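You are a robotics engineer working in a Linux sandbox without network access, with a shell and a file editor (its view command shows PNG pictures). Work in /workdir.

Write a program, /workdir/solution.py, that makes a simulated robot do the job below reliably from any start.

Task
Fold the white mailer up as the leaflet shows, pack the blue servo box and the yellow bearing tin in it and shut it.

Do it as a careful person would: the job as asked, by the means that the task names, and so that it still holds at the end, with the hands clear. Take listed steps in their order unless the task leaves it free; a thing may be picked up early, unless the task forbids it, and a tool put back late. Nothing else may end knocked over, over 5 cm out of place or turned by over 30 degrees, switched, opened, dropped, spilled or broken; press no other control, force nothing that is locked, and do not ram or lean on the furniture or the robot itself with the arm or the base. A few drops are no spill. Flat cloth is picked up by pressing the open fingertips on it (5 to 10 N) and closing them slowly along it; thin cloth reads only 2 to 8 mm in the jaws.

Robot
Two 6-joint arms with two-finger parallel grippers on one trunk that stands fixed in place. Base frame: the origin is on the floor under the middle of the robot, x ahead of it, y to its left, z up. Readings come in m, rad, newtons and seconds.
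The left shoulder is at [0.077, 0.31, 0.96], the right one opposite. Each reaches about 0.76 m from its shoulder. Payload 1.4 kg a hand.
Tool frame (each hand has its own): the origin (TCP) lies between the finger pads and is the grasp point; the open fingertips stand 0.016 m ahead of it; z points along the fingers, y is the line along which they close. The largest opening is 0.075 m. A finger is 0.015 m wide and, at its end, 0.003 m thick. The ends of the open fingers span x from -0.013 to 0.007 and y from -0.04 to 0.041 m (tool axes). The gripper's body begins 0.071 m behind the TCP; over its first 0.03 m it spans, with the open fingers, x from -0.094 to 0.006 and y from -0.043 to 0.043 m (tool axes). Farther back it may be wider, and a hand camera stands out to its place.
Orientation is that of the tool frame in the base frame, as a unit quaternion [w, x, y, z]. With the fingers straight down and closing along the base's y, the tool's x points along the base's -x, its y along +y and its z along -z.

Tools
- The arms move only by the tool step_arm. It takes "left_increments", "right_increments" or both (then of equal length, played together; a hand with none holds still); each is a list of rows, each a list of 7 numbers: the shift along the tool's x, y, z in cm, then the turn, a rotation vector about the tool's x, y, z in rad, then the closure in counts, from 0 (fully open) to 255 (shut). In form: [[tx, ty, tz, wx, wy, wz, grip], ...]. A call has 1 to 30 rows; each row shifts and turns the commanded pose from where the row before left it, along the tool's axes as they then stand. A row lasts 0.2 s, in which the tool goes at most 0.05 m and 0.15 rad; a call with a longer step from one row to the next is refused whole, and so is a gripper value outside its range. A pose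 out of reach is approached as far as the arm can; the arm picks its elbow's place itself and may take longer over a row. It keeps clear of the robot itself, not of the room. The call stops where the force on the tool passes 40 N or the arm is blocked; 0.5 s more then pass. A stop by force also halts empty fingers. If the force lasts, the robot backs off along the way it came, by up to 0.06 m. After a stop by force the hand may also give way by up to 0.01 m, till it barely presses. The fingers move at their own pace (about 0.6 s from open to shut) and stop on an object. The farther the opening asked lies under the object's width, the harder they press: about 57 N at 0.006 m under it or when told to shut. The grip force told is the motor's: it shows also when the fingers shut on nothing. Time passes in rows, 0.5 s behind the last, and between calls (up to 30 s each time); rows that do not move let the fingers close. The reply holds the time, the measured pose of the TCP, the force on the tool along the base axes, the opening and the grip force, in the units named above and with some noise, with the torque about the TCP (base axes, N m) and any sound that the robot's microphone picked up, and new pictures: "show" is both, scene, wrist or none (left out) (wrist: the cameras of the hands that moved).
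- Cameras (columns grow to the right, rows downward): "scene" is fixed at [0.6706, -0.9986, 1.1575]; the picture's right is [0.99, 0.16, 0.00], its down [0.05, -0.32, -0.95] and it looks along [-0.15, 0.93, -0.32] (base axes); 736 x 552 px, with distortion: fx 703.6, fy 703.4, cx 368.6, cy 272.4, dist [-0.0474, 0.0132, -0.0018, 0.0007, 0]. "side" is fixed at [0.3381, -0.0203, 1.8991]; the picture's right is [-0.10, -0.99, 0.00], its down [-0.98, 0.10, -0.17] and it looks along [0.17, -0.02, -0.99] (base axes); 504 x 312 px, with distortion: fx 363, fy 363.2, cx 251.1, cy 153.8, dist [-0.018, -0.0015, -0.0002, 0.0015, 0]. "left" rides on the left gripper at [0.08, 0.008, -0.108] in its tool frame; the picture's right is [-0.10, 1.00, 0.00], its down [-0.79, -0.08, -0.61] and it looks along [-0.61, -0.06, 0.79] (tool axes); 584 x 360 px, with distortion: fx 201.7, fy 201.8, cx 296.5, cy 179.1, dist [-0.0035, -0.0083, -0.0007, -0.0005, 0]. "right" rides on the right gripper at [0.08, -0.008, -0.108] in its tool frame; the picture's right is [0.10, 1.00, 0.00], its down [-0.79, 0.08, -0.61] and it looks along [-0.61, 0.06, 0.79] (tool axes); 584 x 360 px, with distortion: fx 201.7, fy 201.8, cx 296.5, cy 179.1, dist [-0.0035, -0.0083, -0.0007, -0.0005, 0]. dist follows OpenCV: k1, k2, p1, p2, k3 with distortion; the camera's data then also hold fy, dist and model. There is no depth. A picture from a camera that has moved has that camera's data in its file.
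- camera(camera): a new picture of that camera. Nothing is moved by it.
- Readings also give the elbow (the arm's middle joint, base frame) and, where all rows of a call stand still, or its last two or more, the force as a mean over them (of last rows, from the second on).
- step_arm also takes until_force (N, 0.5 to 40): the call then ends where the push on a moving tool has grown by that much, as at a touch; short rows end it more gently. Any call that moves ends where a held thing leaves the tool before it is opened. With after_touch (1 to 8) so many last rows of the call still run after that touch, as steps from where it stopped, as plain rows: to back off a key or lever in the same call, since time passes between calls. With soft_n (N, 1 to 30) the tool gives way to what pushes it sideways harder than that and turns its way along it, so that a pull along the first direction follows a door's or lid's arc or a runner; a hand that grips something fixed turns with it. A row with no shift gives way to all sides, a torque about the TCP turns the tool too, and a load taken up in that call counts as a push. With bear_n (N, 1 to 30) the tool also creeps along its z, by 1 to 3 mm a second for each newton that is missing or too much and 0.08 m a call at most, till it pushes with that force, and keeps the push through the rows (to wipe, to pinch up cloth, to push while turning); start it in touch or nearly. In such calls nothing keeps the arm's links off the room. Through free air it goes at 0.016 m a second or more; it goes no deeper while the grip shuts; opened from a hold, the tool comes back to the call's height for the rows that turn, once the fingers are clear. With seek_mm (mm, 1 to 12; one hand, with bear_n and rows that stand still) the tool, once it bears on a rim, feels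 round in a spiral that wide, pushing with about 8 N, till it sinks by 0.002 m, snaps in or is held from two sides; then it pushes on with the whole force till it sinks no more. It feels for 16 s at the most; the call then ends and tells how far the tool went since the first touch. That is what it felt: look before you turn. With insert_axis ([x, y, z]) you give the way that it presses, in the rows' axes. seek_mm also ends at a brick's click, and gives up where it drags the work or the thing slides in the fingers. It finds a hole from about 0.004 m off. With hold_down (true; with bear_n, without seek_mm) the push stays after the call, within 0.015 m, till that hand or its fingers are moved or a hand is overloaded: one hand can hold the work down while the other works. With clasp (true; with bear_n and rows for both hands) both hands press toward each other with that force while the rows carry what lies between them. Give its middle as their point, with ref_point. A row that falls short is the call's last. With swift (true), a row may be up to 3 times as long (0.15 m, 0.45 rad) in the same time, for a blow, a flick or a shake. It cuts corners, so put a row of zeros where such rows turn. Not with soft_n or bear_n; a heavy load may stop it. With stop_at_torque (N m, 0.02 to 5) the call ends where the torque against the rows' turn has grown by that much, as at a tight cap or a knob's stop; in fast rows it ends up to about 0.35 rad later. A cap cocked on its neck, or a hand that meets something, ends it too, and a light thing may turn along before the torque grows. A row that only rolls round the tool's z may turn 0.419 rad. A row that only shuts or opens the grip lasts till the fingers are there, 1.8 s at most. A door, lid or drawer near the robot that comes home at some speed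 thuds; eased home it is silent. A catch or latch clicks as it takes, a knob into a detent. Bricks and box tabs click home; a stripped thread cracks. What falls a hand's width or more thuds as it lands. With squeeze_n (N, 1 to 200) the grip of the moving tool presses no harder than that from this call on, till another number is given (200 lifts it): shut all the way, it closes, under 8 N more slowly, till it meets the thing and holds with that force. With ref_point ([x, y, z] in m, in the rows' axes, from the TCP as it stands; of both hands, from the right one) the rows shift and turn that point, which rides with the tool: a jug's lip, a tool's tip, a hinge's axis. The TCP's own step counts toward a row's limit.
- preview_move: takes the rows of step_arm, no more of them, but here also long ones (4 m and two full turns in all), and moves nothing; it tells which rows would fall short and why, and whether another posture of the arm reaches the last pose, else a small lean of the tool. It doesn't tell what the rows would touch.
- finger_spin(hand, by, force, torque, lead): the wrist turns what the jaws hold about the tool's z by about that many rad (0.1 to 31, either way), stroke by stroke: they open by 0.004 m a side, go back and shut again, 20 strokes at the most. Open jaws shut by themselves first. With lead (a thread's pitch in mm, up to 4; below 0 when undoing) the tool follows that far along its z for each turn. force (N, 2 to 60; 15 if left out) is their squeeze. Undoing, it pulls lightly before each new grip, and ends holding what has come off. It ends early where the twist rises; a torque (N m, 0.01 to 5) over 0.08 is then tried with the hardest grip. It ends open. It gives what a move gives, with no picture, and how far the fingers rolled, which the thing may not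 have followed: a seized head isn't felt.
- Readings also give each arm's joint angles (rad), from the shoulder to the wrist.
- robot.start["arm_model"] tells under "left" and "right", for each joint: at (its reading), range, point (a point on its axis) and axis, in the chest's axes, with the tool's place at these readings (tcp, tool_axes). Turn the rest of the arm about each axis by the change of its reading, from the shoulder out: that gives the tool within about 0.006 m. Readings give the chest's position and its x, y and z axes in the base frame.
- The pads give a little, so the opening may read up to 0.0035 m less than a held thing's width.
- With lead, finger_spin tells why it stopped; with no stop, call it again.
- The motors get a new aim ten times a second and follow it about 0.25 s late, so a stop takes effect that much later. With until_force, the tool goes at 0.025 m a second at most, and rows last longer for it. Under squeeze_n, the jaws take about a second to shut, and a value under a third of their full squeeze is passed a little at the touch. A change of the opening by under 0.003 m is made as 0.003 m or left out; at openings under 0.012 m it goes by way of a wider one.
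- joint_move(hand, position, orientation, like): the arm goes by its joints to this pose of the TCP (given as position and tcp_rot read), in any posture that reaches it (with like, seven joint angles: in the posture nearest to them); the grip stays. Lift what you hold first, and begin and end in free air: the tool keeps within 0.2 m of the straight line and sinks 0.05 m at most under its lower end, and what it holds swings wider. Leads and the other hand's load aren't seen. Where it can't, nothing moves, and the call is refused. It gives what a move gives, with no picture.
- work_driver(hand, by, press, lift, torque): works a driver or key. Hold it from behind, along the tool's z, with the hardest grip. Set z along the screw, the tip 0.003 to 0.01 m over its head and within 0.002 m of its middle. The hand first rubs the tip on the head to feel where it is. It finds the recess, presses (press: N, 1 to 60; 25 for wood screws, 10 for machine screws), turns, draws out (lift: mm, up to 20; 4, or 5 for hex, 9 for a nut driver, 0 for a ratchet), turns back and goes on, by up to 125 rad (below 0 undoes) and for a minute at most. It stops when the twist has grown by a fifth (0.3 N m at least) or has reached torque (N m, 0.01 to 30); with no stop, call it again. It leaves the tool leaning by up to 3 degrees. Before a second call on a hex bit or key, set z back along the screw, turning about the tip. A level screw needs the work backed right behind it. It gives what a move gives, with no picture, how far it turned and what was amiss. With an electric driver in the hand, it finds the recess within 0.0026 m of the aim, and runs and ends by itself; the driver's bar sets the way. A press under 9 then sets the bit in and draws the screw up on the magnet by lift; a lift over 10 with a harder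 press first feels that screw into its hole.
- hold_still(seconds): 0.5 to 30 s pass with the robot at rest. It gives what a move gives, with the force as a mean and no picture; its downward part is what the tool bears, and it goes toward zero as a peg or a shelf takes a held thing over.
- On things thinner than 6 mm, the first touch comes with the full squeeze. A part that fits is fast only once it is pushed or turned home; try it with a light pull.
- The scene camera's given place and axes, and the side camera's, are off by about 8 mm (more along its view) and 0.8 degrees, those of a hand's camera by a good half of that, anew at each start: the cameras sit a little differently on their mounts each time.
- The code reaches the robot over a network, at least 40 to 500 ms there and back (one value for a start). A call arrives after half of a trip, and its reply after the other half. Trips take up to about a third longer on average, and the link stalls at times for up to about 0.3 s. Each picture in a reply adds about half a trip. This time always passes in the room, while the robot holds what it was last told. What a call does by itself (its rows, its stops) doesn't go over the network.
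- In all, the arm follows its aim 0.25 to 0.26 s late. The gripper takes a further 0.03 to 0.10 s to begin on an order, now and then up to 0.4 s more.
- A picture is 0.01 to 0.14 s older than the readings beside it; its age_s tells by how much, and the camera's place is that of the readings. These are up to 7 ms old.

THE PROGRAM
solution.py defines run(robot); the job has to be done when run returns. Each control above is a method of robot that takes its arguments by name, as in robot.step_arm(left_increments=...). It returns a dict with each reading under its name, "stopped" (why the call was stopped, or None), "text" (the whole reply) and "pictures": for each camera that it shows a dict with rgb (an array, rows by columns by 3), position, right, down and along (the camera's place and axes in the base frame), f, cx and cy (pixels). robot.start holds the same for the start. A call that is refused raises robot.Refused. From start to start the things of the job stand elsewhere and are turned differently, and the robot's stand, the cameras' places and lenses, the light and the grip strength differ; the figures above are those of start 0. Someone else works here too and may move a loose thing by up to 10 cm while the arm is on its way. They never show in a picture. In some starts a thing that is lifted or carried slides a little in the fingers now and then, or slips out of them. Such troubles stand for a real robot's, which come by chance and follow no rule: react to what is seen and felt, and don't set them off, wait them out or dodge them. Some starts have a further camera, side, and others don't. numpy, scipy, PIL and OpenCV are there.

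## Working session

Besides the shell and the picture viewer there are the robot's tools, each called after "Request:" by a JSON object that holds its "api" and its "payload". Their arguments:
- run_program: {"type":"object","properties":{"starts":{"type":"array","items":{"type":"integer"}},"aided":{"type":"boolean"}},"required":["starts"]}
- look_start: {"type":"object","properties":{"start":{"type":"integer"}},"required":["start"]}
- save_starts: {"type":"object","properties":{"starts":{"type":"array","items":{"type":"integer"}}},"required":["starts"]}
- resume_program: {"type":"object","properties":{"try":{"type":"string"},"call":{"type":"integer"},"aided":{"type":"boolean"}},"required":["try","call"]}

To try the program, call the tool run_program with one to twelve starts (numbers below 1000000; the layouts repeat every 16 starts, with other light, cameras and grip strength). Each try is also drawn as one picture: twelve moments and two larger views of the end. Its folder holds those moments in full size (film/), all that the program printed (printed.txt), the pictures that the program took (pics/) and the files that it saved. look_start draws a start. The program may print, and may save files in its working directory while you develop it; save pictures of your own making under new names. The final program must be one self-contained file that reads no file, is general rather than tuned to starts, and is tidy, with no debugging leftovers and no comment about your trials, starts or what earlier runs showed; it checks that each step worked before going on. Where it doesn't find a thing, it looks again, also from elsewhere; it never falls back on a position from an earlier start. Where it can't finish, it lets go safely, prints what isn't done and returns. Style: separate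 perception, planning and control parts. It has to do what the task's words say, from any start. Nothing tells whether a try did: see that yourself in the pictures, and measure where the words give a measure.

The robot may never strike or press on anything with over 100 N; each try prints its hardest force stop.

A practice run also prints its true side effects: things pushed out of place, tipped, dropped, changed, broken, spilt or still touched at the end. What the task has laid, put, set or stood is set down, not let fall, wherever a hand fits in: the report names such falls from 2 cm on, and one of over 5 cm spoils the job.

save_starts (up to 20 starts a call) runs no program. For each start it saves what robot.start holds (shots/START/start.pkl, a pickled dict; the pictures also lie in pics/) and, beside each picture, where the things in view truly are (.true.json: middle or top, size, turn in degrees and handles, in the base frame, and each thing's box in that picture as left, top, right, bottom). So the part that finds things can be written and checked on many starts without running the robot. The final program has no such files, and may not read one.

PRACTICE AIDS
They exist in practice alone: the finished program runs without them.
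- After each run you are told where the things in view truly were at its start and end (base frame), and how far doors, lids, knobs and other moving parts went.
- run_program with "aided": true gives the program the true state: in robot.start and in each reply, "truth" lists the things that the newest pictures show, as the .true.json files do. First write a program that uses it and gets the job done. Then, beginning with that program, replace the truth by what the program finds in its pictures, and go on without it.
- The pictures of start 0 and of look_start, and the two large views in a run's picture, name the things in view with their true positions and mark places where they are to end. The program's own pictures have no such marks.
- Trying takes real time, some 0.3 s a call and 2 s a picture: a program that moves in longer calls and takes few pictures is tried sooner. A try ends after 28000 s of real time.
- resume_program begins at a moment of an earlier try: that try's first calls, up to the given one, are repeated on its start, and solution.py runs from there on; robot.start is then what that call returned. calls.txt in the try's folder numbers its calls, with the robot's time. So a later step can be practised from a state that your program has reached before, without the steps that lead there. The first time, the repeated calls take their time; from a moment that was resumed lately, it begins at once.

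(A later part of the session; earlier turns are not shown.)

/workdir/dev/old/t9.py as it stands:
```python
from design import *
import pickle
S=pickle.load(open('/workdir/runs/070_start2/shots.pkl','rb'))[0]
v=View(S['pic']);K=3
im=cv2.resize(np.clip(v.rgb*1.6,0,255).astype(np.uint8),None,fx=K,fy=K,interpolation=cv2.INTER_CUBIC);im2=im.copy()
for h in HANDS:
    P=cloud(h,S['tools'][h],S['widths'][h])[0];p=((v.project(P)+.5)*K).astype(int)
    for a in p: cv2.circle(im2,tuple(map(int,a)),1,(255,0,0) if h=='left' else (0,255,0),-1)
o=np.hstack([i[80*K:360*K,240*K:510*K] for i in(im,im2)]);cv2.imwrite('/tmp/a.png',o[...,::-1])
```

Request:
{"api": "run_program", "payload": {"starts": [35,36,37,38,39,40], "aided": true}}

```text
start 35: the program ran to its end; ended at 346 s after 143 calls; force stops 2, the hardest at 40 N; side effects: none; picture: runs/132_start35/film.png
truly, at the start (base frame, m): white mailer middle [0.394, -0.128, 0.741], turned 23.0 degrees; blue servo box middle [0.42, 0.22, 0.75], turned -29.0 degrees; white mailer inside top [0.393, -0.125, 0.743], turned 23.0 degrees; yellow bearing tin middle [0.482, -0.361, 0.748], turned 75.0 degrees; white mailer left front ear middle [0.318, -0.254, 0.741], turned to -0.0 degrees (shut 90.0, open 0.0); white mailer tuck flap middle [0.295, 0.102, 0.741], turned to -0.0 degrees (shut 90.0, open 0.0); white mailer left inner wall middle [0.217, -0.205, 0.741], turned to -0.0 degrees (shut 90.0, open 0.0); white mailer right lid wing middle [0.427, 0.072, 0.741], turned to 0.0 degrees (shut 90.0, open 0.0); white mailer left wall top middle [0.247, -0.192, 0.741], turned to -0.0 degrees (shut 90.0, open 0.0)
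truly, at the end (base frame, m): white mailer middle [0.35, 0.028, 0.742], turned -27.0 degrees; blue servo box middle [0.406, 0.425, 0.75], turned 19.0 degrees; white mailer inside top [0.352, 0.031, 0.743], turned -27.0 degrees; yellow bearing tin middle [0.477, -0.405, 0.748], turned 59.0 degrees; white mailer left lid wing middle [0.332, 0.229, 0.742], turned to 0.0 degrees (shut 90.0, open 0.0); white mailer left back ear middle [0.282, 0.158, 0.742], turned to 0.0 degrees (shut 90.0, open 0.0); white mailer right front ear middle [0.418, -0.103, 0.742], turned to 0.0 degrees (shut 90.0, open 0.0); white mailer lid middle [0.428, 0.179, 0.742], turned to 0.0 degrees (shut 90.0, open 0.0); white mailer front wall middle [0.311, -0.049, 0.742], turned to -0.0 degrees (shut 90.0, open 0.0); white mailer left outer wall middle [0.236, 0.086, 0.742], turned to 0.0 degrees (shut 90.0, open 0.0); white mailer back wall middle [0.39, 0.104, 0.741], turned to 0.0 degrees (shut 90.0, open 0.0); white mailer left wall top middle [0.207, 0.101, 0.742], turned to -0.0 degrees (shut 90.0, open 0.0); white mailer left inner wall middle [0.178, 0.116, 0.742], turned to -0.0 degrees (shut 90.0, open 0.0); white mailer right outer wall middle [0.464, -0.031, 0.742], turned to -0.0 degrees (shut 90.0, open 0.0); white mailer tuck flap middle [0.465, 0.251, 0.742], turned to 0.0 degrees (shut 90.0, open 0.0); white mailer right wall top middle [0.493, -0.046, 0.742], turned to 0.0 degrees (shut 90.0, open 0.0)
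truly, parts that move: white mailer left front ear turns from 90 (shut) to 0 (open) degrees: -0 at the start, -0 to 0.1 on the way, 0.1 at the end; white mailer tuck flap turns from 90 (shut) to 0 (open) degrees: -0 at the start, -0 to -0 on the way, 0 at the end; white mailer left inner wall turns from 90 (shut) to 0 (open) degrees: -0 at the start, -0 to -0 on the way, -0 at the end; white mailer right lid wing turns from 90 (shut) to 0 (open) degrees: 0 at the start, 0 to 0 on the way, 0 at the end; white mailer left wall top turns from 90 (shut) to 0 (open) degrees: -0 at the start, -0 to -0 on the way, -0 at the end; white mailer left outer wall turns from 90 (shut) to 0 (open) degrees: -0 at the start, -0 to -0 on the way, 0 at the end; white mailer front wall turns from 90 (shut) to 0 (open) degrees: 0 at the start, -0.1 to 0 on the way, -0 at the end; white mailer left back ear turns from 90 (shut) to 0 (open) degrees: 0 at the start, 0 to 0 on the way, 0 at the end

start 36: the program ran to its end; ended at 1355 s after 345 calls; force stops 0; side effects: none; picture: runs/132_start36/film.png
truly, at the start (base frame, m): white mailer middle [0.366, -0.091, 0.741], turned -116.0 degrees; blue servo box middle [0.496, 0.329, 0.75], turned 176.0 degrees; white mailer inside top [0.369, -0.093, 0.743], turned -116.0 degrees; yellow bearing tin middle [0.397, -0.339, 0.748], turned -10.0 degrees; white mailer left front ear middle [0.341, 0.054, 0.741], turned to -0.0 degrees (shut 90.0, open 0.0); white mailer left wall top middle [0.436, 0.054, 0.741], turned to 0.0 degrees (shut 90.0, open 0.0); white mailer left outer wall middle [0.421, 0.024, 0.741], turned to -0.0 degrees (shut 90.0, open 0.0); white mailer left inner wall middle [0.45, 0.083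, 0.741], turned to 0.0 degrees (shut 90.0, open 0.0); white mailer front wall middle [0.288, -0.054, 0.741], turned to 0.0 degrees (shut 90.0, open 0.0); white mailer right outer wall middle [0.31, -0.206, 0.741], turned to -0.0 degrees (shut 90.0, open 0.0); white mailer right front ear middle [0.237, -0.162, 0.741], turned to -0.0 degrees (shut 90.0, open 0.0); white mailer right wall top middle [0.296, -0.236, 0.741], turned to 0.0 degrees (shut 90.0, open 0.0); white mailer right inner wall middle [0.282, -0.265, 0.741], turned to 0.0 degrees (shut 90.0, open 0.0); white mailer right back ear middle [0.39, -0.236, 0.741], turned to 0.0 degrees (shut 90.0, open 0.0); white mailer left back ear middle [0.494, -0.02, 0.741], turned to 0.0 degrees (shut 90.0, open 0.0); white mailer back wall middle [0.443, -0.128, 0.741], turned to -0.0 degrees (shut 90.0, open 0.0)
truly, at the end (base frame, m): white mailer middle [0.414, -0.015, 0.741], turned -89.0 degrees; white mailer right wall top middle [0.415, -0.11, 0.801], turned to 85.1 degrees (shut 90.0, open 0.0); white mailer left wall top middle [0.412, 0.081, 0.8], turned to 93.6 degrees (shut 90.0, open 0.0); white mailer left outer wall middle [0.412, 0.084, 0.771], turned to 89.6 degrees (shut 90.0, open 0.0); white mailer right outer wall middle [0.415, -0.113, 0.771], turned to 89.5 degrees (shut 90.0, open 0.0); white mailer right inner wall middle [0.415, -0.106, 0.772], turned to 94.2 degrees (shut 90.0, open 0.0); white mailer left inner wall middle [0.412, 0.077, 0.771], turned to 85.7 degrees (shut 90.0, open 0.0); white mailer left lid wing middle [0.413, 0.067, 0.777], turned to 103.3 degrees (shut 90.0, open 0.0); white mailer lid middle [0.414, -0.015, 0.798], turned to 91.1 degrees (shut 90.0, open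 0.0); white mailer front wall middle [0.357, -0.015, 0.771], turned to 89.1 degrees (shut 90.0, open 0.0); white mailer tuck flap middle [0.36, -0.015, 0.77], turned to 88.4 degrees (shut 90.0, open 0.0); white mailer back wall middle [0.469, -0.014, 0.771], turned to 91.3 degrees (shut 90.0, open 0.0)
truly, parts that move: white mailer left front ear turns from 90 (shut) to 0 (open) degrees: -0 at the start, -22.1 to 90.6 on the way, 89.5 at the end; white mailer left wall top turns from 90 (shut) to 0 (open) degrees: 0 at the start, -0.6 to 94.8 on the way, 93.6 at the end; white mailer left outer wall turns from 90 (shut) to 0 (open) degrees: -0 at the start, -0.2 to 90.4 on the way, 89.6 at the end; white mailer left inner wall turns from 90 (shut) to 0 (open) degrees: 0 at the start, -0.2 to 106 on the way, 85.7 at the end; white mailer front wall turns from 90 (shut) to 0 (open) degrees: 0 at the start, 0 to 143.2 on the way, 89.1 at the end; white mailer right outer wall turns from 90 (shut) to 0 (open) degrees: -0 at the start, -0.1 to 91 on the way, 89.5 at the end; white mailer right front ear turns from 90 (shut) to 0 (open) degrees: -0 at the start, -22.1 to 95.1 on the way, 89.5 at the end; white mailer right wall top turns from 90 (shut) to 0 (open) degrees: 0 at the start, 0 to 99 on the way, 85.1 at the end

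start 37: the program ran to its end; ended at 305 s after 108 calls; force stops 0; side effects: parcel left inner is still touched; picture: runs/132_start37/film.png
truly, at the start (base frame, m): white mailer middle [0.458, -0.053, 0.741], turned -25.0 degrees; blue servo box middle [0.44, 0.354, 0.75], turned 57.0 degrees; white mailer inside top [0.46, -0.05, 0.743], turned -25.0 degrees; yellow bearing tin middle [0.436, -0.272, 0.748], turned -144.0 degrees; white mailer left lid wing middle [0.431, 0.148, 0.741], turned to 0.0 degrees (shut 90.0, open 0.0); white mailer left back ear middle [0.385, 0.074, 0.741], turned to 0.0 degrees (shut 90.0, open 0.0); white mailer left inner wall middle [0.283, 0.028, 0.741], turned to 0.0 degrees (shut 90.0, open 0.0); white mailer left wall top middle [0.312, 0.014, 0.741], turned to 0.0 degrees (shut 90.0, open 0.0); white mailer left outer wall middle [0.342, 0.0, 0.741], turned to -0.0 degrees (shut 90.0, open 0.0); white mailer lid middle [0.529, 0.101, 0.741], turned to -0.0 degrees (shut 90.0, open 0.0); white mailer back wall middle [0.494, 0.025, 0.741], turned to -0.0 degrees (shut 90.0, open 0.0); white mailer tuck flap middle [0.563, 0.175, 0.741], turned to -0.0 degrees (shut 90.0, open 0.0); white mailer left front ear middle [0.314, -0.08, 0.741], turned to -0.0 degrees (shut 90.0, open 0.0); white mailer right lid wing middle [0.628, 0.056, 0.741], turned to 0.0 degrees (shut 90.0, open 0.0); white mailer front wall middle [0.422, -0.131, 0.741], turned to 0.0 degrees (shut 90.0, open 0.0); white mailer right back ear middle [0.602, -0.027, 0.741], turned to 0.0 degrees (shut 90.0, open 0.0)
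truly, at the end (base frame, m): white mailer middle [0.347, -0.106, 0.788], turned -30.0 degrees; blue servo box middle [0.435, 0.408, 0.75], turned 16.0 degrees; white mailer inside top [0.35, -0.103, 0.79], turned -30.0 degrees; yellow bearing tin middle [0.432, -0.421, 0.748], turned -161.0 degrees; white mailer right front ear middle [0.403, -0.237, 0.757], turned to 18.5 degrees (shut 90.0, open 0.0); white mailer right inner wall middle [0.51, -0.199, 0.748], turned to 1.2 degrees (shut 90.0, open 0.0); white mailer right wall top middle [0.482, -0.184, 0.751], turned to 1.1 degrees (shut 90.0, open 0.0); white mailer right outer wall middle [0.454, -0.168, 0.755], turned to 10.6 degrees (shut 90.0, open 0.0); white mailer front wall middle [0.304, -0.179, 0.785], turned to -14.4 degrees (shut 90.0, open 0.0); white mailer tuck flap middle [0.471, 0.112, 0.781], turned to 0.1 degrees (shut 90.0, open 0.0); white mailer left lid wing middle [0.342, 0.095, 0.816], turned to 0.0 degrees (shut 90.0, open 0.0); white mailer right back ear middle [0.488, -0.09, 0.749], turned to 2.2 degrees (shut 90.0, open 0.0); white mailer lid middle [0.431, 0.042, 0.783], turned to 0.7 degrees (shut 90.0, open 0.0); white mailer left front ear middle [0.206, -0.121, 0.822], turned to 0.0 degrees (shut 90.0, open 0.0); white mailer back wall middle [0.389, -0.031, 0.785], turned to 0.7 degrees (shut 90.0, open 0.0); white mailer left back ear middle [0.29, 0.025, 0.821], turned to 0.0 degrees (shut 90.0, open 0.0)
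truly, parts that move: white mailer left lid wing turns from 90 (shut) to 0 (open) degrees: 0 at the start, 0 to 0 on the way, 0 at the end; white mailer left back ear turns from 90 (shut) to 0 (open) degrees: 0 at the start, 0 to 0 on the way, 0 at the end; white mailer left inner wall turns from 90 (shut) to 0 (open) degrees: 0 at the start, 0 to 1.5 on the way, 1.5 at the end; white mailer left wall top turns from 90 (shut) to 0 (open) degrees: 0 at the start, 0 to 1.6 on the way, 1.6 at the end; white mailer left outer wall turns from 90 (shut) to 0 (open) degrees: -0 at the start, -0 to 2.5 on the way, 2.5 at the end; white mailer lid turns from 90 (shut) to 0 (open) degrees: -0 at the start, -0 to 0.8 on the way, 0.7 at the end; white mailer back wall turns from 90 (shut) to 0 (open) degrees: -0 at the start, -0 to 1.1 on the way, 0.7 at the end; white mailer tuck flap turns from 90 (shut) to 0 (open) degrees: -0 at the start, -0 to 0.1 on the way, 0.1 at the end

start 38: the program ran to its end; ended at 1401 s after 361 calls; force stops 0; side effects: none; picture: runs/132_start38/film.png
truly, at the start (base frame, m): white mailer middle [0.469, -0.124, 0.741], turned -41.0 degrees; blue servo box middle [0.477, 0.207, 0.75], turned -158.0 degrees; white mailer inside top [0.471, -0.121, 0.743], turned -41.0 degrees; yellow bearing tin middle [0.441, -0.332, 0.748], turned -179.0 degrees; white mailer left inner wall middle [0.322, 0.002, 0.741], turned to 0.0 degrees (shut 90.0, open 0.0); white mailer left wall top middle [0.347, -0.019, 0.741], turned to 0.0 degrees (shut 90.0, open 0.0); white mailer left outer wall middle [0.372, -0.04, 0.741], turned to -0.0 degrees (shut 90.0, open 0.0); white mailer left back ear middle [0.433, 0.019,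 0.741], turned to 0.0 degrees (shut 90.0, open 0.0); white mailer left front ear middle [0.323, -0.11, 0.741], turned to -0.0 degrees (shut 90.0, open 0.0); white mailer left lid wing middle [0.498, 0.077, 0.741], turned to 0.0 degrees (shut 90.0, open 0.0); white mailer back wall middle [0.525, -0.058, 0.741], turned to -0.0 degrees (shut 90.0, open 0.0); white mailer front wall middle [0.413, -0.189, 0.741], turned to 0.0 degrees (shut 90.0, open 0.0); white mailer lid middle [0.58, 0.006, 0.741], turned to -0.0 degrees (shut 90.0, open 0.0); white mailer tuck flap middle [0.633, 0.067, 0.741], turned to -0.0 degrees (shut 90.0, open 0.0); white mailer right front ear middle [0.504, -0.266, 0.741], turned to -0.0 degrees (shut 90.0, open 0.0)
truly, at the end (base frame, m): white mailer middle [0.416, 0.001, 0.741], turned -88.0 degrees; white mailer right wall top middle [0.419, -0.094, 0.801], turned to 87.0 degrees (shut 90.0, open 0.0); white mailer left wall top middle [0.412, 0.096, 0.801], turned to 83.4 degrees (shut 90.0, open 0.0); white mailer right outer wall middle [0.42, -0.098, 0.771], turned to 89.5 degrees (shut 90.0, open 0.0); white mailer right inner wall middle [0.419, -0.091, 0.772], turned to 92.3 degrees (shut 90.0, open 0.0); white mailer left outer wall middle [0.411, 0.099, 0.771], turned to 89.6 degrees (shut 90.0, open 0.0); white mailer right lid wing middle [0.419, -0.081, 0.777], turned to 103.2 degrees (shut 90.0, open 0.0); white mailer left inner wall middle [0.412, 0.092, 0.772], turned to 95.9 degrees (shut 90.0, open 0.0); white mailer lid middle [0.416, 0.001, 0.798], turned to 91.2 degrees (shut 90.0, open 0.0); white mailer front wall middle [0.359, -0.002, 0.771], turned to 89.2 degrees (shut 90.0, open 0.0); mailer leaflet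 middle [0.818, -0.026, 0.873], turned -89.0 degrees
truly, parts that move: white mailer left inner wall turns from 90 (shut) to 0 (open) degrees: 0 at the start, -0.7 to 109.5 on the way, 95.9 at the end; white mailer left wall top turns from 90 (shut) to 0 (open) degrees: 0 at the start, 0 to 93.3 on the way, 83.4 at the end; white mailer left outer wall turns from 90 (shut) to 0 (open) degrees: -0 at the start, -0.1 to 90.5 on the way, 89.6 at the end; white mailer left back ear turns from 90 (shut) to 0 (open) degrees: 0 at the start, -22.5 to 92.9 on the way, 89.5 at the end; white mailer left front ear turns from 90 (shut) to 0 (open) degrees: -0 at the start, -20.2 to 92.4 on the way, 89.5 at the end; white mailer left lid wing turns from 90 (shut) to 0 (open) degrees: 0 at the start, 0 to 172 on the way, 103.3 at the end; white mailer back wall turns from 90 (shut) to 0 (open) degrees: -0 at the start, -0 to 146.5 on the way, 91.2 at the end; white mailer front wall turns from 90 (shut) to 0 (open) degrees: 0 at the start, 0 to 142.2 on the way, 89.2 at the end

start 39: the program ran to its end; ended at 1520 s after 374 calls; force stops 0; side effects: none; picture: runs/132_start39/film.png
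truly, at the start (base frame, m): white mailer middle [0.298, 0.017, 0.741], turned -63.0 degrees; blue servo box middle [0.414, 0.326, 0.75], turned 143.0 degrees; white mailer inside top [0.301, 0.019, 0.743], turned -63.0 degrees; yellow bearing tin middle [0.373, -0.312, 0.748], turned 22.0 degrees; white mailer left back ear middle [0.318, 0.162, 0.741], turned to 0.0 degrees (shut 90.0, open 0.0); white mailer right front ear middle [0.278, -0.128, 0.741], turned to -0.0 degrees (shut 90.0, open 0.0); white mailer right outer wall middle [0.357, -0.097, 0.741], turned to -0.0 degrees (shut 90.0, open 0.0); white mailer right wall top middle [0.372, -0.126, 0.741], turned to 0.0 degrees (shut 90.0, open 0.0); white mailer left outer wall middle [0.239, 0.131, 0.741], turned to -0.0 degrees (shut 90.0, open 0.0); white mailer right inner wall middle [0.387, -0.155, 0.741], turned to 0.0 degrees (shut 90.0, open 0.0); white mailer left wall top middle [0.224, 0.16, 0.741], turned to 0.0 degrees (shut 90.0, open 0.0); white mailer back wall middle [0.374, 0.057, 0.741], turned to -0.0 degrees (shut 90.0, open 0.0); white mailer left lid wing middle [0.4, 0.192, 0.741], turned to 0.0 degrees (shut 90.0, open 0.0); white mailer left inner wall middle [0.209, 0.188, 0.741], turned to 0.0 degrees (shut 90.0, open 0.0); white mailer front wall middle [0.222, -0.022, 0.741], turned to 0.0 degrees (shut 90.0, open 0.0); white mailer right back ear middle [0.428, -0.051, 0.741], turned to 0.0 degrees (shut 90.0, open 0.0)
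truly, at the end (base frame, m): white mailer left wall top middle [0.419, 0.093, 0.8], turned to 92.8 degrees (shut 90.0, open 0.0); white mailer right wall top middle [0.417, -0.097, 0.801], turned to 86.6 degrees (shut 90.0, open 0.0); white mailer right outer wall middle [0.417, -0.101, 0.771], turned to 89.5 degrees (shut 90.0, open 0.0); white mailer left outer wall middle [0.419, 0.096, 0.771], turned to 89.5 degrees (shut 90.0, open 0.0); white mailer right inner wall middle [0.417, -0.093, 0.772], turned to 92.7 degrees (shut 90.0, open 0.0); white mailer left inner wall middle [0.419, 0.089, 0.771], turned to 86.5 degrees (shut 90.0, open 0.0); white mailer left lid wing middle [0.42, 0.08, 0.777], turned to 103.3 degrees (shut 90.0, open 0.0); white mailer right lid wing middle [0.417, -0.084, 0.777], turned to 103.1 degrees (shut 90.0, open 0.0); white mailer lid middle [0.418, -0.002, 0.798], turned to 91.2 degrees (shut 90.0, open 0.0); white mailer front wall middle [0.361, -0.001, 0.771], turned to 89.2 degrees (shut 90.0, open 0.0); white mailer back wall middle [0.474, -0.003, 0.771], turned to 91.2 degrees (shut 90.0, open 0.0); mailer leaflet middle [0.718, -0.059, 0.873], turned -89.0 degrees
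truly, parts that move: white mailer left back ear turns from 90 (shut) to 0 (open) degrees: 0 at the start, -34.2 to 92.1 on the way, 89.5 at the end; white mailer right front ear turns from 90 (shut) to 0 (open) degrees: -0 at the start, -0.9 to 90 on the way, 89.5 at the end; white mailer right outer wall turns from 90 (shut) to 0 (open) degrees: -0 at the start, -0.1 to 90.4 on the way, 89.5 at the end; white mailer right wall top turns from 90 (shut) to 0 (open) degrees: 0 at the start, -0.1 to 98.7 on the way, 86.6 at the end; white mailer left outer wall turns from 90 (shut) to 0 (open) degrees: -0 at the start, -0.2 to 90.4 on the way, 89.5 at the end; white mailer right inner wall turns from 90 (shut) to 0 (open) degrees: 0 at the start, -0.1 to 106.2 on the way, 92.7 at the end; white mailer left wall top turns from 90 (shut) to 0 (open) degrees: 0 at the start, 0 to 95.3 on the way, 92.8 at the end; white mailer back wall turns from 90 (shut) to 0 (open) degrees: -0 at the start, -0 to 150.4 on the way, 91.2 at the end

start 40: the program ran to its end; ended at 1292 s after 338 calls; force stops 1, the hardest at 40 N; side effects: none; picture: runs/132_start40/film.png
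truly, at the start (base frame, m): white mailer middle [0.4, -0.18, 0.741], turned -121.0 degrees; blue servo box middle [0.332, 0.249, 0.75], turned 61.0 degrees; white mailer inside top [0.403, -0.182, 0.743], turned -121.0 degrees; yellow bearing tin middle [0.332, -0.467, 0.748], turned 70.0 degrees; white mailer right inner wall middle [0.301, -0.345, 0.741], turned to 0.0 degrees (shut 90.0, open 0.0); white mailer right wall top middle [0.317, -0.318, 0.741], turned to 0.0 degrees (shut 90.0, open 0.0); white mailer right outer wall middle [0.334, -0.29, 0.741], turned to -0.0 degrees (shut 90.0, open 0.0); white mailer right back ear middle [0.411, -0.326, 0.741], turned to 0.0 degrees (shut 90.0, open 0.0); white mailer left front ear middle [0.389, -0.033, 0.741], turned to -0.0 degrees (shut 90.0, open 0.0); white mailer right front ear middle [0.266, -0.239, 0.741], turned to -0.0 degrees (shut 90.0, open 0.0); white mailer right lid wing middle [0.491, -0.361, 0.741], turned to 0.0 degrees (shut 90.0, open 0.0); white mailer front wall middle [0.326, -0.136, 0.741], turned to 0.0 degrees (shut 90.0, open 0.0); white mailer back wall middle [0.474, -0.224, 0.741], turned to -0.0 degrees (shut 90.0, open 0.0); white mailer left outer wall middle [0.466, -0.07, 0.741], turned to -0.0 degrees (shut 90.0, open 0.0); white mailer left wall top middle [0.483, -0.042, 0.741], turned to 0.0 degrees (shut 90.0, open 0.0); white mailer left inner wall middle [0.499, -0.014, 0.741], turned to 0.0 degrees (shut 90.0, open 0.0)
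truly, at the end (base frame, m): white mailer right wall top middle [0.413, -0.108, 0.801], turned to 86.8 degrees (shut 90.0, open 0.0); white mailer left wall top middle [0.407, 0.082, 0.801], turned to 84.3 degrees (shut 90.0, open 0.0); white mailer right outer wall middle [0.413, -0.112, 0.771], turned to 89.5 degrees (shut 90.0, open 0.0); white mailer right inner wall middle [0.412, -0.104, 0.772], turned to 92.5 degrees (shut 90.0, open 0.0); white mailer left outer wall middle [0.407, 0.085, 0.771], turned to 89.6 degrees (shut 90.0, open 0.0); white mailer right lid wing middle [0.413, -0.095, 0.777], turned to 103.0 degrees (shut 90.0, open 0.0); white mailer left inner wall middle [0.407, 0.078, 0.772], turned to 94.9 degrees (shut 90.0, open 0.0); white mailer lid middle [0.41, -0.013, 0.798], turned to 91.2 degrees (shut 90.0, open 0.0); white mailer front wall middle [0.353, -0.015, 0.771], turned to 89.2 degrees (shut 90.0, open 0.0); mailer leaflet middle [0.768, -0.127, 0.873], turned -87.0 degrees
truly, parts that move: white mailer right inner wall turns from 90 (shut) to 0 (open) degrees: 0 at the start, 0 to 109.9 on the way, 92.5 at the end; white mailer right wall top turns from 90 (shut) to 0 (open) degrees: 0 at the start, 0 to 99 on the way, 86.8 at the end; white mailer right outer wall turns from 90 (shut) to 0 (open) degrees: -0 at the start, -0.1 to 90.4 on the way, 89.5 at the end; white mailer right back ear turns from 90 (shut) to 0 (open) degrees: 0 at the start, -23.5 to 90.2 on the way, 89.5 at the end; white mailer left front ear turns from 90 (shut) to 0 (open) degrees: -0 at the start, -18.1 to 91.7 on the way, 89.5 at the end; white mailer right front ear turns from 90 (shut) to 0 (open) degrees: -0 at the start, -18.1 to 90.2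 on the way, 89.5 at the end; white mailer right lid wing turns from 90 (shut) to 0 (open) degrees: 0 at the start, -0.9 to 172 on the way, 103 at the end; white mailer front wall turns from 90 (shut) to 0 (open) degrees: 0 at the start, 0 to 141.5 on the way, 89.2 at the end
```

```bash
cd /workdir; for s in 35 37; do echo "--- $s"; cut -c1-190 runs/132_start$s/log.txt | tail -48; done; sed -n 75,168p src/50_planning.py
```

```text
--- 35
 84 slide l[116 121   1] w0/0 F7 r[   0 -110    1] w0/19 F3  @351,5,-21
 85 settle l[117 122   1] w0/0 F10 r[   0 -109    0] w0/20 F5  @351,5,-21
 86 slide l[133 127  52] w0/0 F5 r[   4 -122   60] w0/20 F2  @351,5,-21
 87 gather l[-110  157  141] w0/0 F3 r[  85 -169  138] w0/20 F3  @351,5,-21
LOOK 91 [8] q0.39  @360,-1,-23
  #92 stopped in row 21 (left hand): the force on the tool passed its limit at 40 N 
 94 slide l[-109  240   -2] w0/0 F0 r[  -6 -129    0] w0/20 F1  @351,5,-21
While sliding the mailer into reach: stopped in row 21 (left hand): the force on the tool passed its limit at 40 N.
 95 back_off l[-130  236   96] w20/0 F2  @351,5,-21
 96 back_off r[  -6 -127  102] w20/0 F3  @351,5,-21
 97 gather l[-111  156  138] w0/0 F0 r[  86 -170  140] w0/0 F2  @351,5,-21
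LOOK 101 [9] q0.36  @360,-1,-23
 102 slide l[-106  226   -2] w1/6 F31 r[  -9 -119    0] w0/0 F4  @349,15,-23
While sliding the mailer into reach: the left hand was held back.
 103 back_off l[-125  220   99] w21/0 F2  @352,13,-25
 104 back_off r[ -10 -120  101] w20/0 F2  @353,13,-25
 105 gather l[-121  141  138] w0/23 F1 r[ 100 -170  139] w0/33 F2  @353,13,-25
LOOK 109 [10] q0.37  @361,6,-27
  #110 stopped in row 25 (left hand): the force on the tool passed its limit at 40 N 
 112 slide l[-107  235   -1] w0/0 F1 r[  -8 -135    1] w0/33 F0  @353,13,-25
While sliding the mailer into reach: stopped in row 25 (left hand): the force on the tool passed its limit at 40 N.
 113 back_off l[-125  228   97] w20/0 F2  @353,13,-25
 114 back_off r[  -9 -130  100] w20/0 F3  @353,13,-25
 115 gather l[-123  147  138] w0/0 F1 r[  98 -164  138] w0/0 F2  @353,13,-25
LOOK 119 [11] q0.37  @361,6,-27
 120 slide l[-104  226   -1] w0/39 F29 r[  -9 -120    0] w0/0 F2  @351,23,-26
While sliding the mailer into reach: the left hand was held back.
 121 back_off l[-113  220   99] w20/0 F3  @351,23,-26
 122 back_off r[  -9 -120  102] w20/0 F3  @351,23,-26
 123 gather l[-121  136  137] w0/38 F1 r[ 106 -170  140] w0/0 F1  @351,23,-26
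LOOK 127 [12] q0.38  @361,16,-28
 128 slide l[-103  227   -2] w0/39 F27 r[  -9 -119    1] w0/1 F2  @351,25,-27
While sliding the mailer into reach: the left hand was held back.
 129 back_off l[-111  223   97] w20/0 F2  @350,26,-27
 130 back_off r[  -8 -119  102] w20/0 F3  @350,26,-27
 131 gather l[-126  140  137] w0/0 F1 r[ 107 -162  139] w0/0 F3  @350,26,-27
LOOK 135 [13] q0.36  @359,20,-29
 136 slide l[-106  236   -1] w0/38 F29 r[  -9 -119    1] w0/0 F4  @350,27,-27
While sliding the mailer into reach: the left hand was held back.
 137 back_off l[-115  229   98] w20/0 F3  @350,27,-27
 138 back_off r[ -10 -118  103] w20/0 F2  @350,28,-27
 139 gather l[-128  141  135] w0/0 F1 r[ 106 -160  139] w0/0 F3  @350,28,-27
LOOK 143 [14] q0.37  @360,21,-29
n achieve
    raise Unfinished(goal)
<run_path>.Unfinished: sliding the mailer into reach

END  @350,28,-27 calls 143 real 366 from 04:05:05
--- 37
world shift [-5.1  5.6] 1.2
== survey call 47 t=108
 48 check l[-369  329  206] w75/0 F3 r[ -44 -406  202] w75/0 F1  @458,-53,-25
find b [1] 434,363 off 9
 53 pick l[-185  364   88] w75/0 F1  @458,-53,-25
find b [2] 432,365 off 8
 55 pick l[-188  364    4] w46/20 F2  @458,-53,-25
 56 carry l[-216  412    5] w46/19 F6  @458,-53,-25
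 57 carry l[-241  387   73] w56/0 F3  @458,-53,-25
 58 check l[-367  326  206] w56/0 F2 r[ -44 -405  201] w75/0 F1  @458,-53,-25
find b [3] 426,416 off 6
 63 check l[-367  327  206] w56/0 F1 r[ -44 -405  201] w75/0 F2  @458,-53,-25
find y [4] 436,-268 off 2
 68 pick r[  77 -208   89] w75/0 F2  @458,-53,-25
find y [5] 438,-269 off 3
 70 pick r[  80 -207    5] w48/18 F3  @458,-53,-25
 71 carry r[ 139 -347    6] w48/17 F9  @458,-53,-25
 72 carry r[ 106 -347   73] w58/0 F2  @458,-53,-25
 73 check l[-367  327  206] w56/0 F2 r[ -44 -402  205] w58/0 F2  @458,-53,-25
find y [6] 435,-418 off 2
 78 gather l[-136  139  139] w0/0 F0 r[  67 -179  141] w0/36 F2  @458,-53,-25
LOOK 82 [7] q0.43  @453,-47,-24
 83 slide l[-109  230   -1] w0/5 F24 r[152 -64   2] w0/36 F6  @434,-48,-31
While sliding the mailer into reach: the left hand was held back.
 84 back_off l[-117  228  100] w20/0 F2  @433,-48,-31
 85 back_off r[149 -55 102] w19/0 F3 FW=-35 RFE=33 ROW=40 @501,-27,-62 tilt 41
 86 gather l[-76 233 139] w0/0 F3 r[156 -71 140] w0/0 F4 FW=-14 RFE=19 ROW=11 @345,-106,-30 tilt 18
LOOK 90 [8] q0.04 FW=23 @341,-94,-30 ERR FW:-14>23 RFE:19>-1 T:18>0 place-4,11,-1.3 53s
 91 other_pictures l[-46 160 160] w0/0 F2 r[ 95 -23 156] w0/0 F3  @346,-106,-30 tilt 18
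LOOK 96 [9] q0.04 FW=20 @340,-98,-29 ERR FW:-14>20 RFE:19>0 T:18>0 place-4,6,-0.2 65s
 97 other_pictures l[-324  396  204] w0/0 F4 r[  65 -307  206] w0/0 F3  @346,-106,-30 tilt 18
LOOK 102 [10] q0.10 FW=7 LOW=19 RFE=5 RLW=-10 @338,-98,-29 ERR FW:-14>7 LOW:2>19 RFE:19>5 RLW:2>-10 T:18>0 place-6,5,-0.3
 103 other_pictures l[-119  427  221] w0/0 F1 r[ 200 -150  224] w0/0 F5  @347,-106,-30 tilt 18
LOOK 108 [11] q0.12 FW=5 TF=16 @341,-97,-29 ERR FW:-14>5 TF:0>16 RFE:18>4 T:18>1 place-4,7,-0.2
se Unfinished("finding the mailer again")
<run_path>.Unfinished: finding the mailer again

END FW=-14 RFE=18 ROW=11 @347,-106,-30 tilt 18 calls 108 real 458 from 04:04:37
         if a is not b and min(unit(a[0] - b[0]) @ a[1], unit(b[0] - a[0]) @ b[1]) > 0.45]
BLANK_MIDDLE, BLANK_RADIUS = mm(0, 56, 0), 0.13


def cage_effort(cage, start, end):
    """How hard two fingertips in these nooks must push to slide the blank, as a multiple of its friction."""
    pushes = []
    for spot, _, bearings in cage:
        for bearing in rad(np.add.outer(bearings, (-10, 10)).ravel()):
            push = np.array([np.cos(bearing), np.sin(bearing), 0])
            pushes.append([*push[:2], np.cross(spot - BLANK_MIDDLE, push)[2] / BLANK_RADIUS])
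    efforts = []
    for t in (0, 0.45, 0.9):
        step = inverse(blend(start, end, t)) @ blend(start, end, t + 0.1)
        drag = unit([*(apply(step, BLANK_MIDDLE) - BLANK_MIDDLE)[:2], BLANK_RADIUS * yaw_of(step)])
        best = linprog(np.ones(len(pushes)), A_eq=np.transpose(pushes), b_eq=drag)
        efforts.append(best.fun if best.success else np.inf)
    return max(efforts)


def cage_way(start, end, nook, opposite, R):
    """A fingertip goes down into a nook of the blank, takes it along and leaves it."""
    blanks = [blend(start, end, t) for t in np.linspace(0, 1, 7)]
    spots = np.array([apply(T, nook[0]) for T in blanks]) + UP * tip_drop(R)
    inward = np.array([T[:3, :3] @ unit(opposite[0] - nook[0]) for T in blanks])
    onward = np.gradient(spots, axis=0)
    onward /= np.linalg.norm(onward, axis=1)[:, None] + 0.002
    beside = spots[0] + 0.015 * start[:3, :3] @ nook[1]
    leave = 0.007 * end[:3, :3] @ nook[1]

    def at(spot, push=(0, 0, 0), **pace):
        return Way(tip_at(spot, R), 0, push, **pace)

    return [at(beside + 0.06 * UP), at(beside + 0.025 * UP), at(beside, -2 * UP, step=0.008, rest=1),
            at(spots[0], 2.6 * inward[0] - 2 * UP, step=0.006, rest=1),
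            *[at(spots[k], inward[k] + 1.6 * onward[k] - 2 * UP, step=0.012) for k in range(7)],
            at(spots[-1], inward[-1] + 1.6 * onward[-1] - 2 * UP, rest=1),
            at(spots[-1], inward[-1] - 2 * UP), at(spots[-1] + leave + 0.002 * UP, step=0.004),
            at(spots[-1] + 2 * leave + 0.06 * UP, step=0.02)]


def work_place(table, x, before=0.045, behind=0.06):
    """The mailer square before the robot, about x ahead, with so much free table before and behind its middle."""
    xs = np.arange(0.31, 0.47, 0.005)
    needs = [(dx, y) for dx in (-before, behind) for y in (-0.07, 0, 0.07)]
    crowded = sum(np.maximum(0.012 - table.room(np.column_stack([xs + dx, 0 * xs + y])), 0) for dx, y in needs)
    return on_table(xs[np.argmin(10 * crowded + abs(xs - x))], 0, rad(-90))


def sweeps_clear(table, start, end):
    """Whether the blank's far rim meets nothing on its way."""
    rims = np.array([apply(blend(start, end, t), RIM) for t in np.linspace(0, 1, 6)])
    rooms = np.where(rims[..., 0] > 0.5, table.room(rims), 1).min(1)
    return rooms[1:].min() >= min(rooms[0], 0.004) - 0.004


def plan_stroke(arms, blank, end, table, cages):
    """Ways for both hands that slide the blank to a place in one stroke, or None."""
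    choices = []
    for cage in cages:
        spots = np.array([apply(blend(blank, end, t), [nook[0] for nook in cage]) for t in (0, 0.5, 1)])
        across = spots[:, 0] - spots[:, 1]
        reach = max(np.linalg.norm(spots[:, k] - arm_root(hand), axis=1).max() for k, hand in enumerate(HANDS))
        if table.room(spots).min() < 0.02 or (across[:, 1] + 0.25 * abs(across[:, 0])).min() < 0.16 or reach > 0.64:
            continue
        ways, cost = {}, cage_effort(cage, blank, end)
        for hand, nook, opposite, spot in zip(HANDS, cage, cage[::-1], spots[1]):
            if cost < 3.5:
                bearing = deg(np.arctan2(*(spot - arm_root(hand))[1::-1]))
                ways[hand], score = first_free(arms[hand], (
                    cage_way(blank, end, nook, opposite, leaning(bearing, lean, roll * SIDE[hand]))
                    for lean in (0, 7, 14, 20) for roll in (0, 45, -45, 80, -80)), 1.5)
                cost += 10 * (1 + ways[hand][0].tool[2, 2]) if score >= 1 else np.inf
        if cost < 3.5:
            choices.append((cost, ways))
    return min(choices, key=lambda choice: choice[0])[1] if choices else None


def plan_slide(arms, mailer, goal, table):
    """Ways for both hands that slide the blank as far toward a goal as one stroke can; and where it ends."""
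    def remoteness(place):
        distance, turn = gap(place, goal)
        return distance + 0.3 * turn

    blank = mailer.place
    cages = [cage for cage in CAGES if mailer.angles["front wall"] < 8 or min(nook[0][1] for nook in cage) > 0]
    turn = np.clip(wrap(yaw_of(goal) - yaw_of(blank)), -rad(65), rad(65))
    ends = [on_table(*(blank[:2, 3] + shift * (goal[:2, 3] - blank[:2, 3]) + mm(ahead, 0)), yaw_of(blank) + part * turn)
            for part in (1, 0.7, 0.45, 0.25, 0) for shift in (1, 0.5, 0) for ahead in (0, -20, -45, 30)]
    ends = [end for end in ends if remoteness(end) < 0.85 * remoteness(blank) and table.room(apply(end, BLANK_MIDDLE)) > 0.06]
    for end in sorted(ends, key=lambda end: remoteness(end) + (not sweeps_clear(table, blank, end))):
        if ways := plan_stroke(arms, blank, end, table, cages):
            return ways, end
    raise Unfinished("sliding the blank into reach")
```

View /workdir/runs/132_start35/film.png

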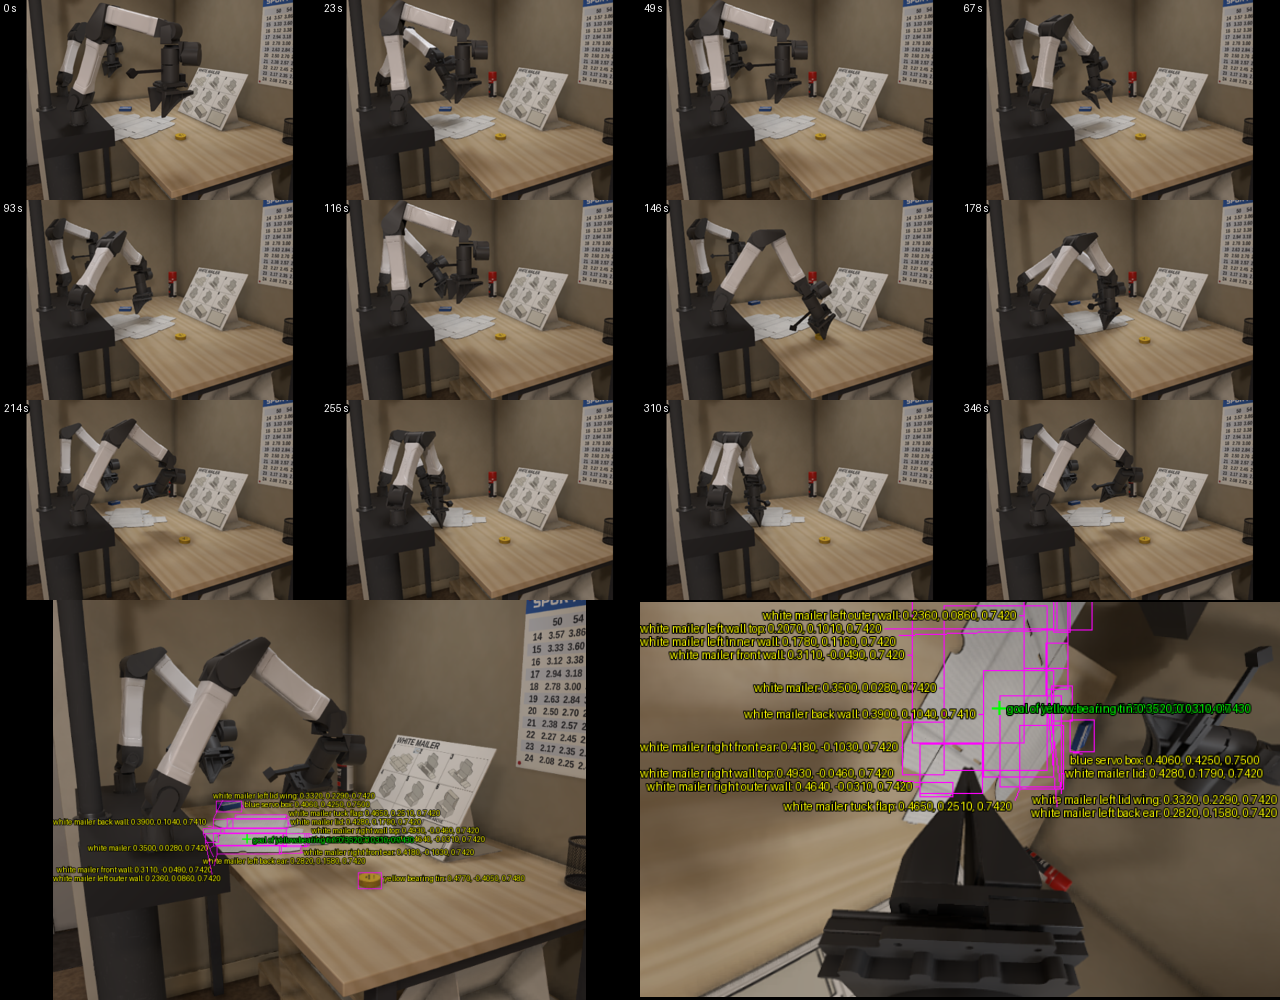

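```bash
cd /workdir; sed -n 1,80p src/20_arm.py; cat dev/core.py dev/t9.py; grep -h -B1 -E "sliding the mailer" runs/1[123][0-9]_start*/log.txt | grep -E " slide " | cut -c1-90 | sort | uniq | head -30
```

```text
# ======================================================================================
# Arm model
# ======================================================================================

DOWN = np.diag([-1.0, 1.0, -1.0])
JOINT_LOW = np.array([-2.583, -1.536, 0.39, -1.536, 0.035, -2.059])
JOINT_HIGH = np.array([3.019, 2.059, 3.054, 1.536, 3.107, 2.059])
JOINT_STIFFNESS = np.array([80.0, 80.0, 80.0, 10.0, 10.0, 10.0])
JOINT_FLEX = np.array([0.002, 0.002, 0.001, 0.008, 0.01, 0.008])
JOINT_FRICTION = rad(np.array([0.25, 0.65, 0.45, 0.4, 0.35, 0.35]))
UPPER_ARM, FOREARM, FOREARM_BEND = 0.264, np.hypot(0.245, 0.06), np.arctan2(0.06, 0.245)
WRIST_LINK = 0.074
WRIST_TO_TCP = mm(44, 0, 166.3)
TIP = mm(0, 0, 16)
OPENING = 0.075


def arm_root(hand):
    return np.array([0.06, -0.3 * SIDE[hand], 0.96])


def arm_chain(hand, q):
    """The TCP's pose, and a point on and the direction of each joint's axis."""
    s, root = SIDE[hand], arm_root(hand)
    R1 = rot_z(s * q[0])
    shoulder = root + 0.02 * R1[:, 0]
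    elbow = shoulder + UPPER_ARM * (R1 @ rot_y(q[1]))[:, 2]
    wrist = elbow + FOREARM * (R1 @ rot_y(q[1] + q[2] - FOREARM_BEND))[:, 2]
    R4 = R1 @ rot_y(q[1] + q[2] + q[3] - np.pi)
    centre = wrist - WRIST_LINK * R4[:, 2]
    R5 = R4 @ rot_x(-s * (q[4] - np.pi / 2))
    R = R5 @ rot_z(-s * q[5]) @ DOWN
    points = np.array([root, shoulder, elbow, wrist, centre, centre])
    axes = np.array([[0, 0, s], R1[:, 1], R1[:, 1], R1[:, 1], -s * R4[:, 0], -s * R5[:, 2]])
    return pose(centre + R @ WRIST_TO_TCP, R), points, axes


def forward(hand, q):
    return arm_chain(hand, q)[0]


def backward(hand, T):
    """Joint angles for a pose of the TCP; beyond reach the arm is stretched toward it."""
    s = SIDE[hand]
    centre = T[:3, 3] - T[:3, :3] @ WRIST_TO_TCP - arm_root(hand)
    swing = np.arctan2(centre[1], centre[0])
    M = rot_z(-swing) @ T[:3, :3] @ DOWN
    pitch, roll = np.arctan2(M[0, 2], M[2, 2]), np.arctan2(M[1, 0], M[1, 1])
    lean = -np.arcsin(np.clip(M[1, 2], -1, 1))
    r = np.hypot(centre[0], centre[1]) - 0.02 + WRIST_LINK * np.sin(pitch)
    z = centre[2] + WRIST_LINK * np.cos(pitch)
    cosine = (r * r + z * z - UPPER_ARM**2 - FOREARM**2) / (2 * UPPER_ARM * FOREARM)
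    bend = np.arccos(np.clip(cosine, -1, 1))
    q2 = np.arctan2(r, z) - np.arctan2(FOREARM * np.sin(bend), UPPER_ARM + FOREARM * np.cos(bend))
    q3 = bend + FOREARM_BEND
    return np.array([s * swing, q2, q3, pitch + np.pi - q2 - q3, np.pi / 2 - s * lean, -s * roll])


def joint_room(q):
    """The least distance of any joint from its end."""
    return min((q - JOINT_LOW).min(), (JOINT_HIGH - q).min())


def joint_load(hand, q, force, torque):
    """The joint torques that exert a force with the fingertips, and a torque about them."""
    tool, points, axes = arm_chain(hand, q)
    return np.cross(axes, apply(tool, TIP) - points) @ force + axes @ torque


def weight_load(hand, q):
    """The joint torques from the arm's own weight."""
    T, points, axes = arm_chain(hand, q)
    masses = np.array([1.47, 0.98, 0.47, 0.4, 0.6])
    centres = np.array([(points[1] + points[2]) / 2, (points[2] + points[3]) / 2,
                        0.3 * points[3] + 0.7 * points[4],
                        points[4] + 0.03 * T[:3, 2], points[4] + 0.09 * T[:3, 2]])
    borne = np.arange(1, 6)[None, :] >= np.arange(6)[:, None]
    moment = ((centres[None] - points[:, None]) * (borne * masses)[..., None]).sum(1)
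    return 9.81 * (axes[:, 1] * moment[:, 0] - axes[:, 0] * moment[:, 1])

import glob
for _f in sorted(glob.glob('/workdir/src/[0-9]*.py')): exec(compile(open(_f).read(),_f,'exec'))
np.set_printoptions(precision=4,suppress=True,linewidth=170)
from core import *
arms={h:ArmModel(h,np.eye(4)) for h in HANDS}
for x,y,yaw in ((.382,0,-90),(.382,.022,-96),(.382,-.022,-84),(.405,0,-90),(.428,.022,-96),(.428,-.022,-84)):
    m=Mailer(on_table(x,y,rad(yaw)),{'back wall':90,'lid':48});at=Layout(m,'right')
    print(x,y,yaw,*[round(ease(arms['right'],[w]),1) for w in front_wall_hold_way(at)[0]],'|',*[round(ease(arms['right'],[w]),1) for w in half_shut_tuck_way(at)],'|',*[round(ease(arms['right'],[w]),1) for w in tuck_way(at)+swing_way(at)+shut_way(at)])
 100 slide l[-110  236   -2] w0/38 F2 r[  -4 -129    1] w0/0 F1  @344,26,-28
 102 slide l[-106  226   -2] w1/6 F31 r[  -9 -119    0] w0/0 F4  @349,15,-23
 108 slide l[-102  225   -2] w1/4 F26 r[  -7 -119    1] w0/0 F4  @339,20,-30
 112 slide l[-107  235   -1] w0/0 F1 r[  -8 -135    1] w0/33 F0  @353,13,-25
 120 slide l[-104  226   -1] w0/39 F29 r[  -9 -120    0] w0/0 F2  @351,23,-26
 128 slide l[-103  227   -2] w0/39 F27 r[  -9 -119    1] w0/1 F2  @351,25,-27
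 136 slide l[-106  236   -1] w0/38 F29 r[  -9 -119    1] w0/0 F4  @350,27,-27
 83 slide l[-104  232    0] w0/0 F2 r[158 -74   2] w0/32 F3  @458,-53,-25
 83 slide l[-109  230   -1] w0/5 F24 r[152 -64   2] w0/36 F6  @434,-48,-31
 91 slide l[-89 227  -2] w0/39 F21 r[152 -65   3] w0/0 F6  @417,-48,-36
 92 slide l[-106  231   -1] w0/6 F29 r[  -7 -120    0] w0/26 F5  @344,26,-28
 94 slide l[-109  240   -2] w0/0 F0 r[  -6 -129    0] w0/20 F1  @351,5,-21
```

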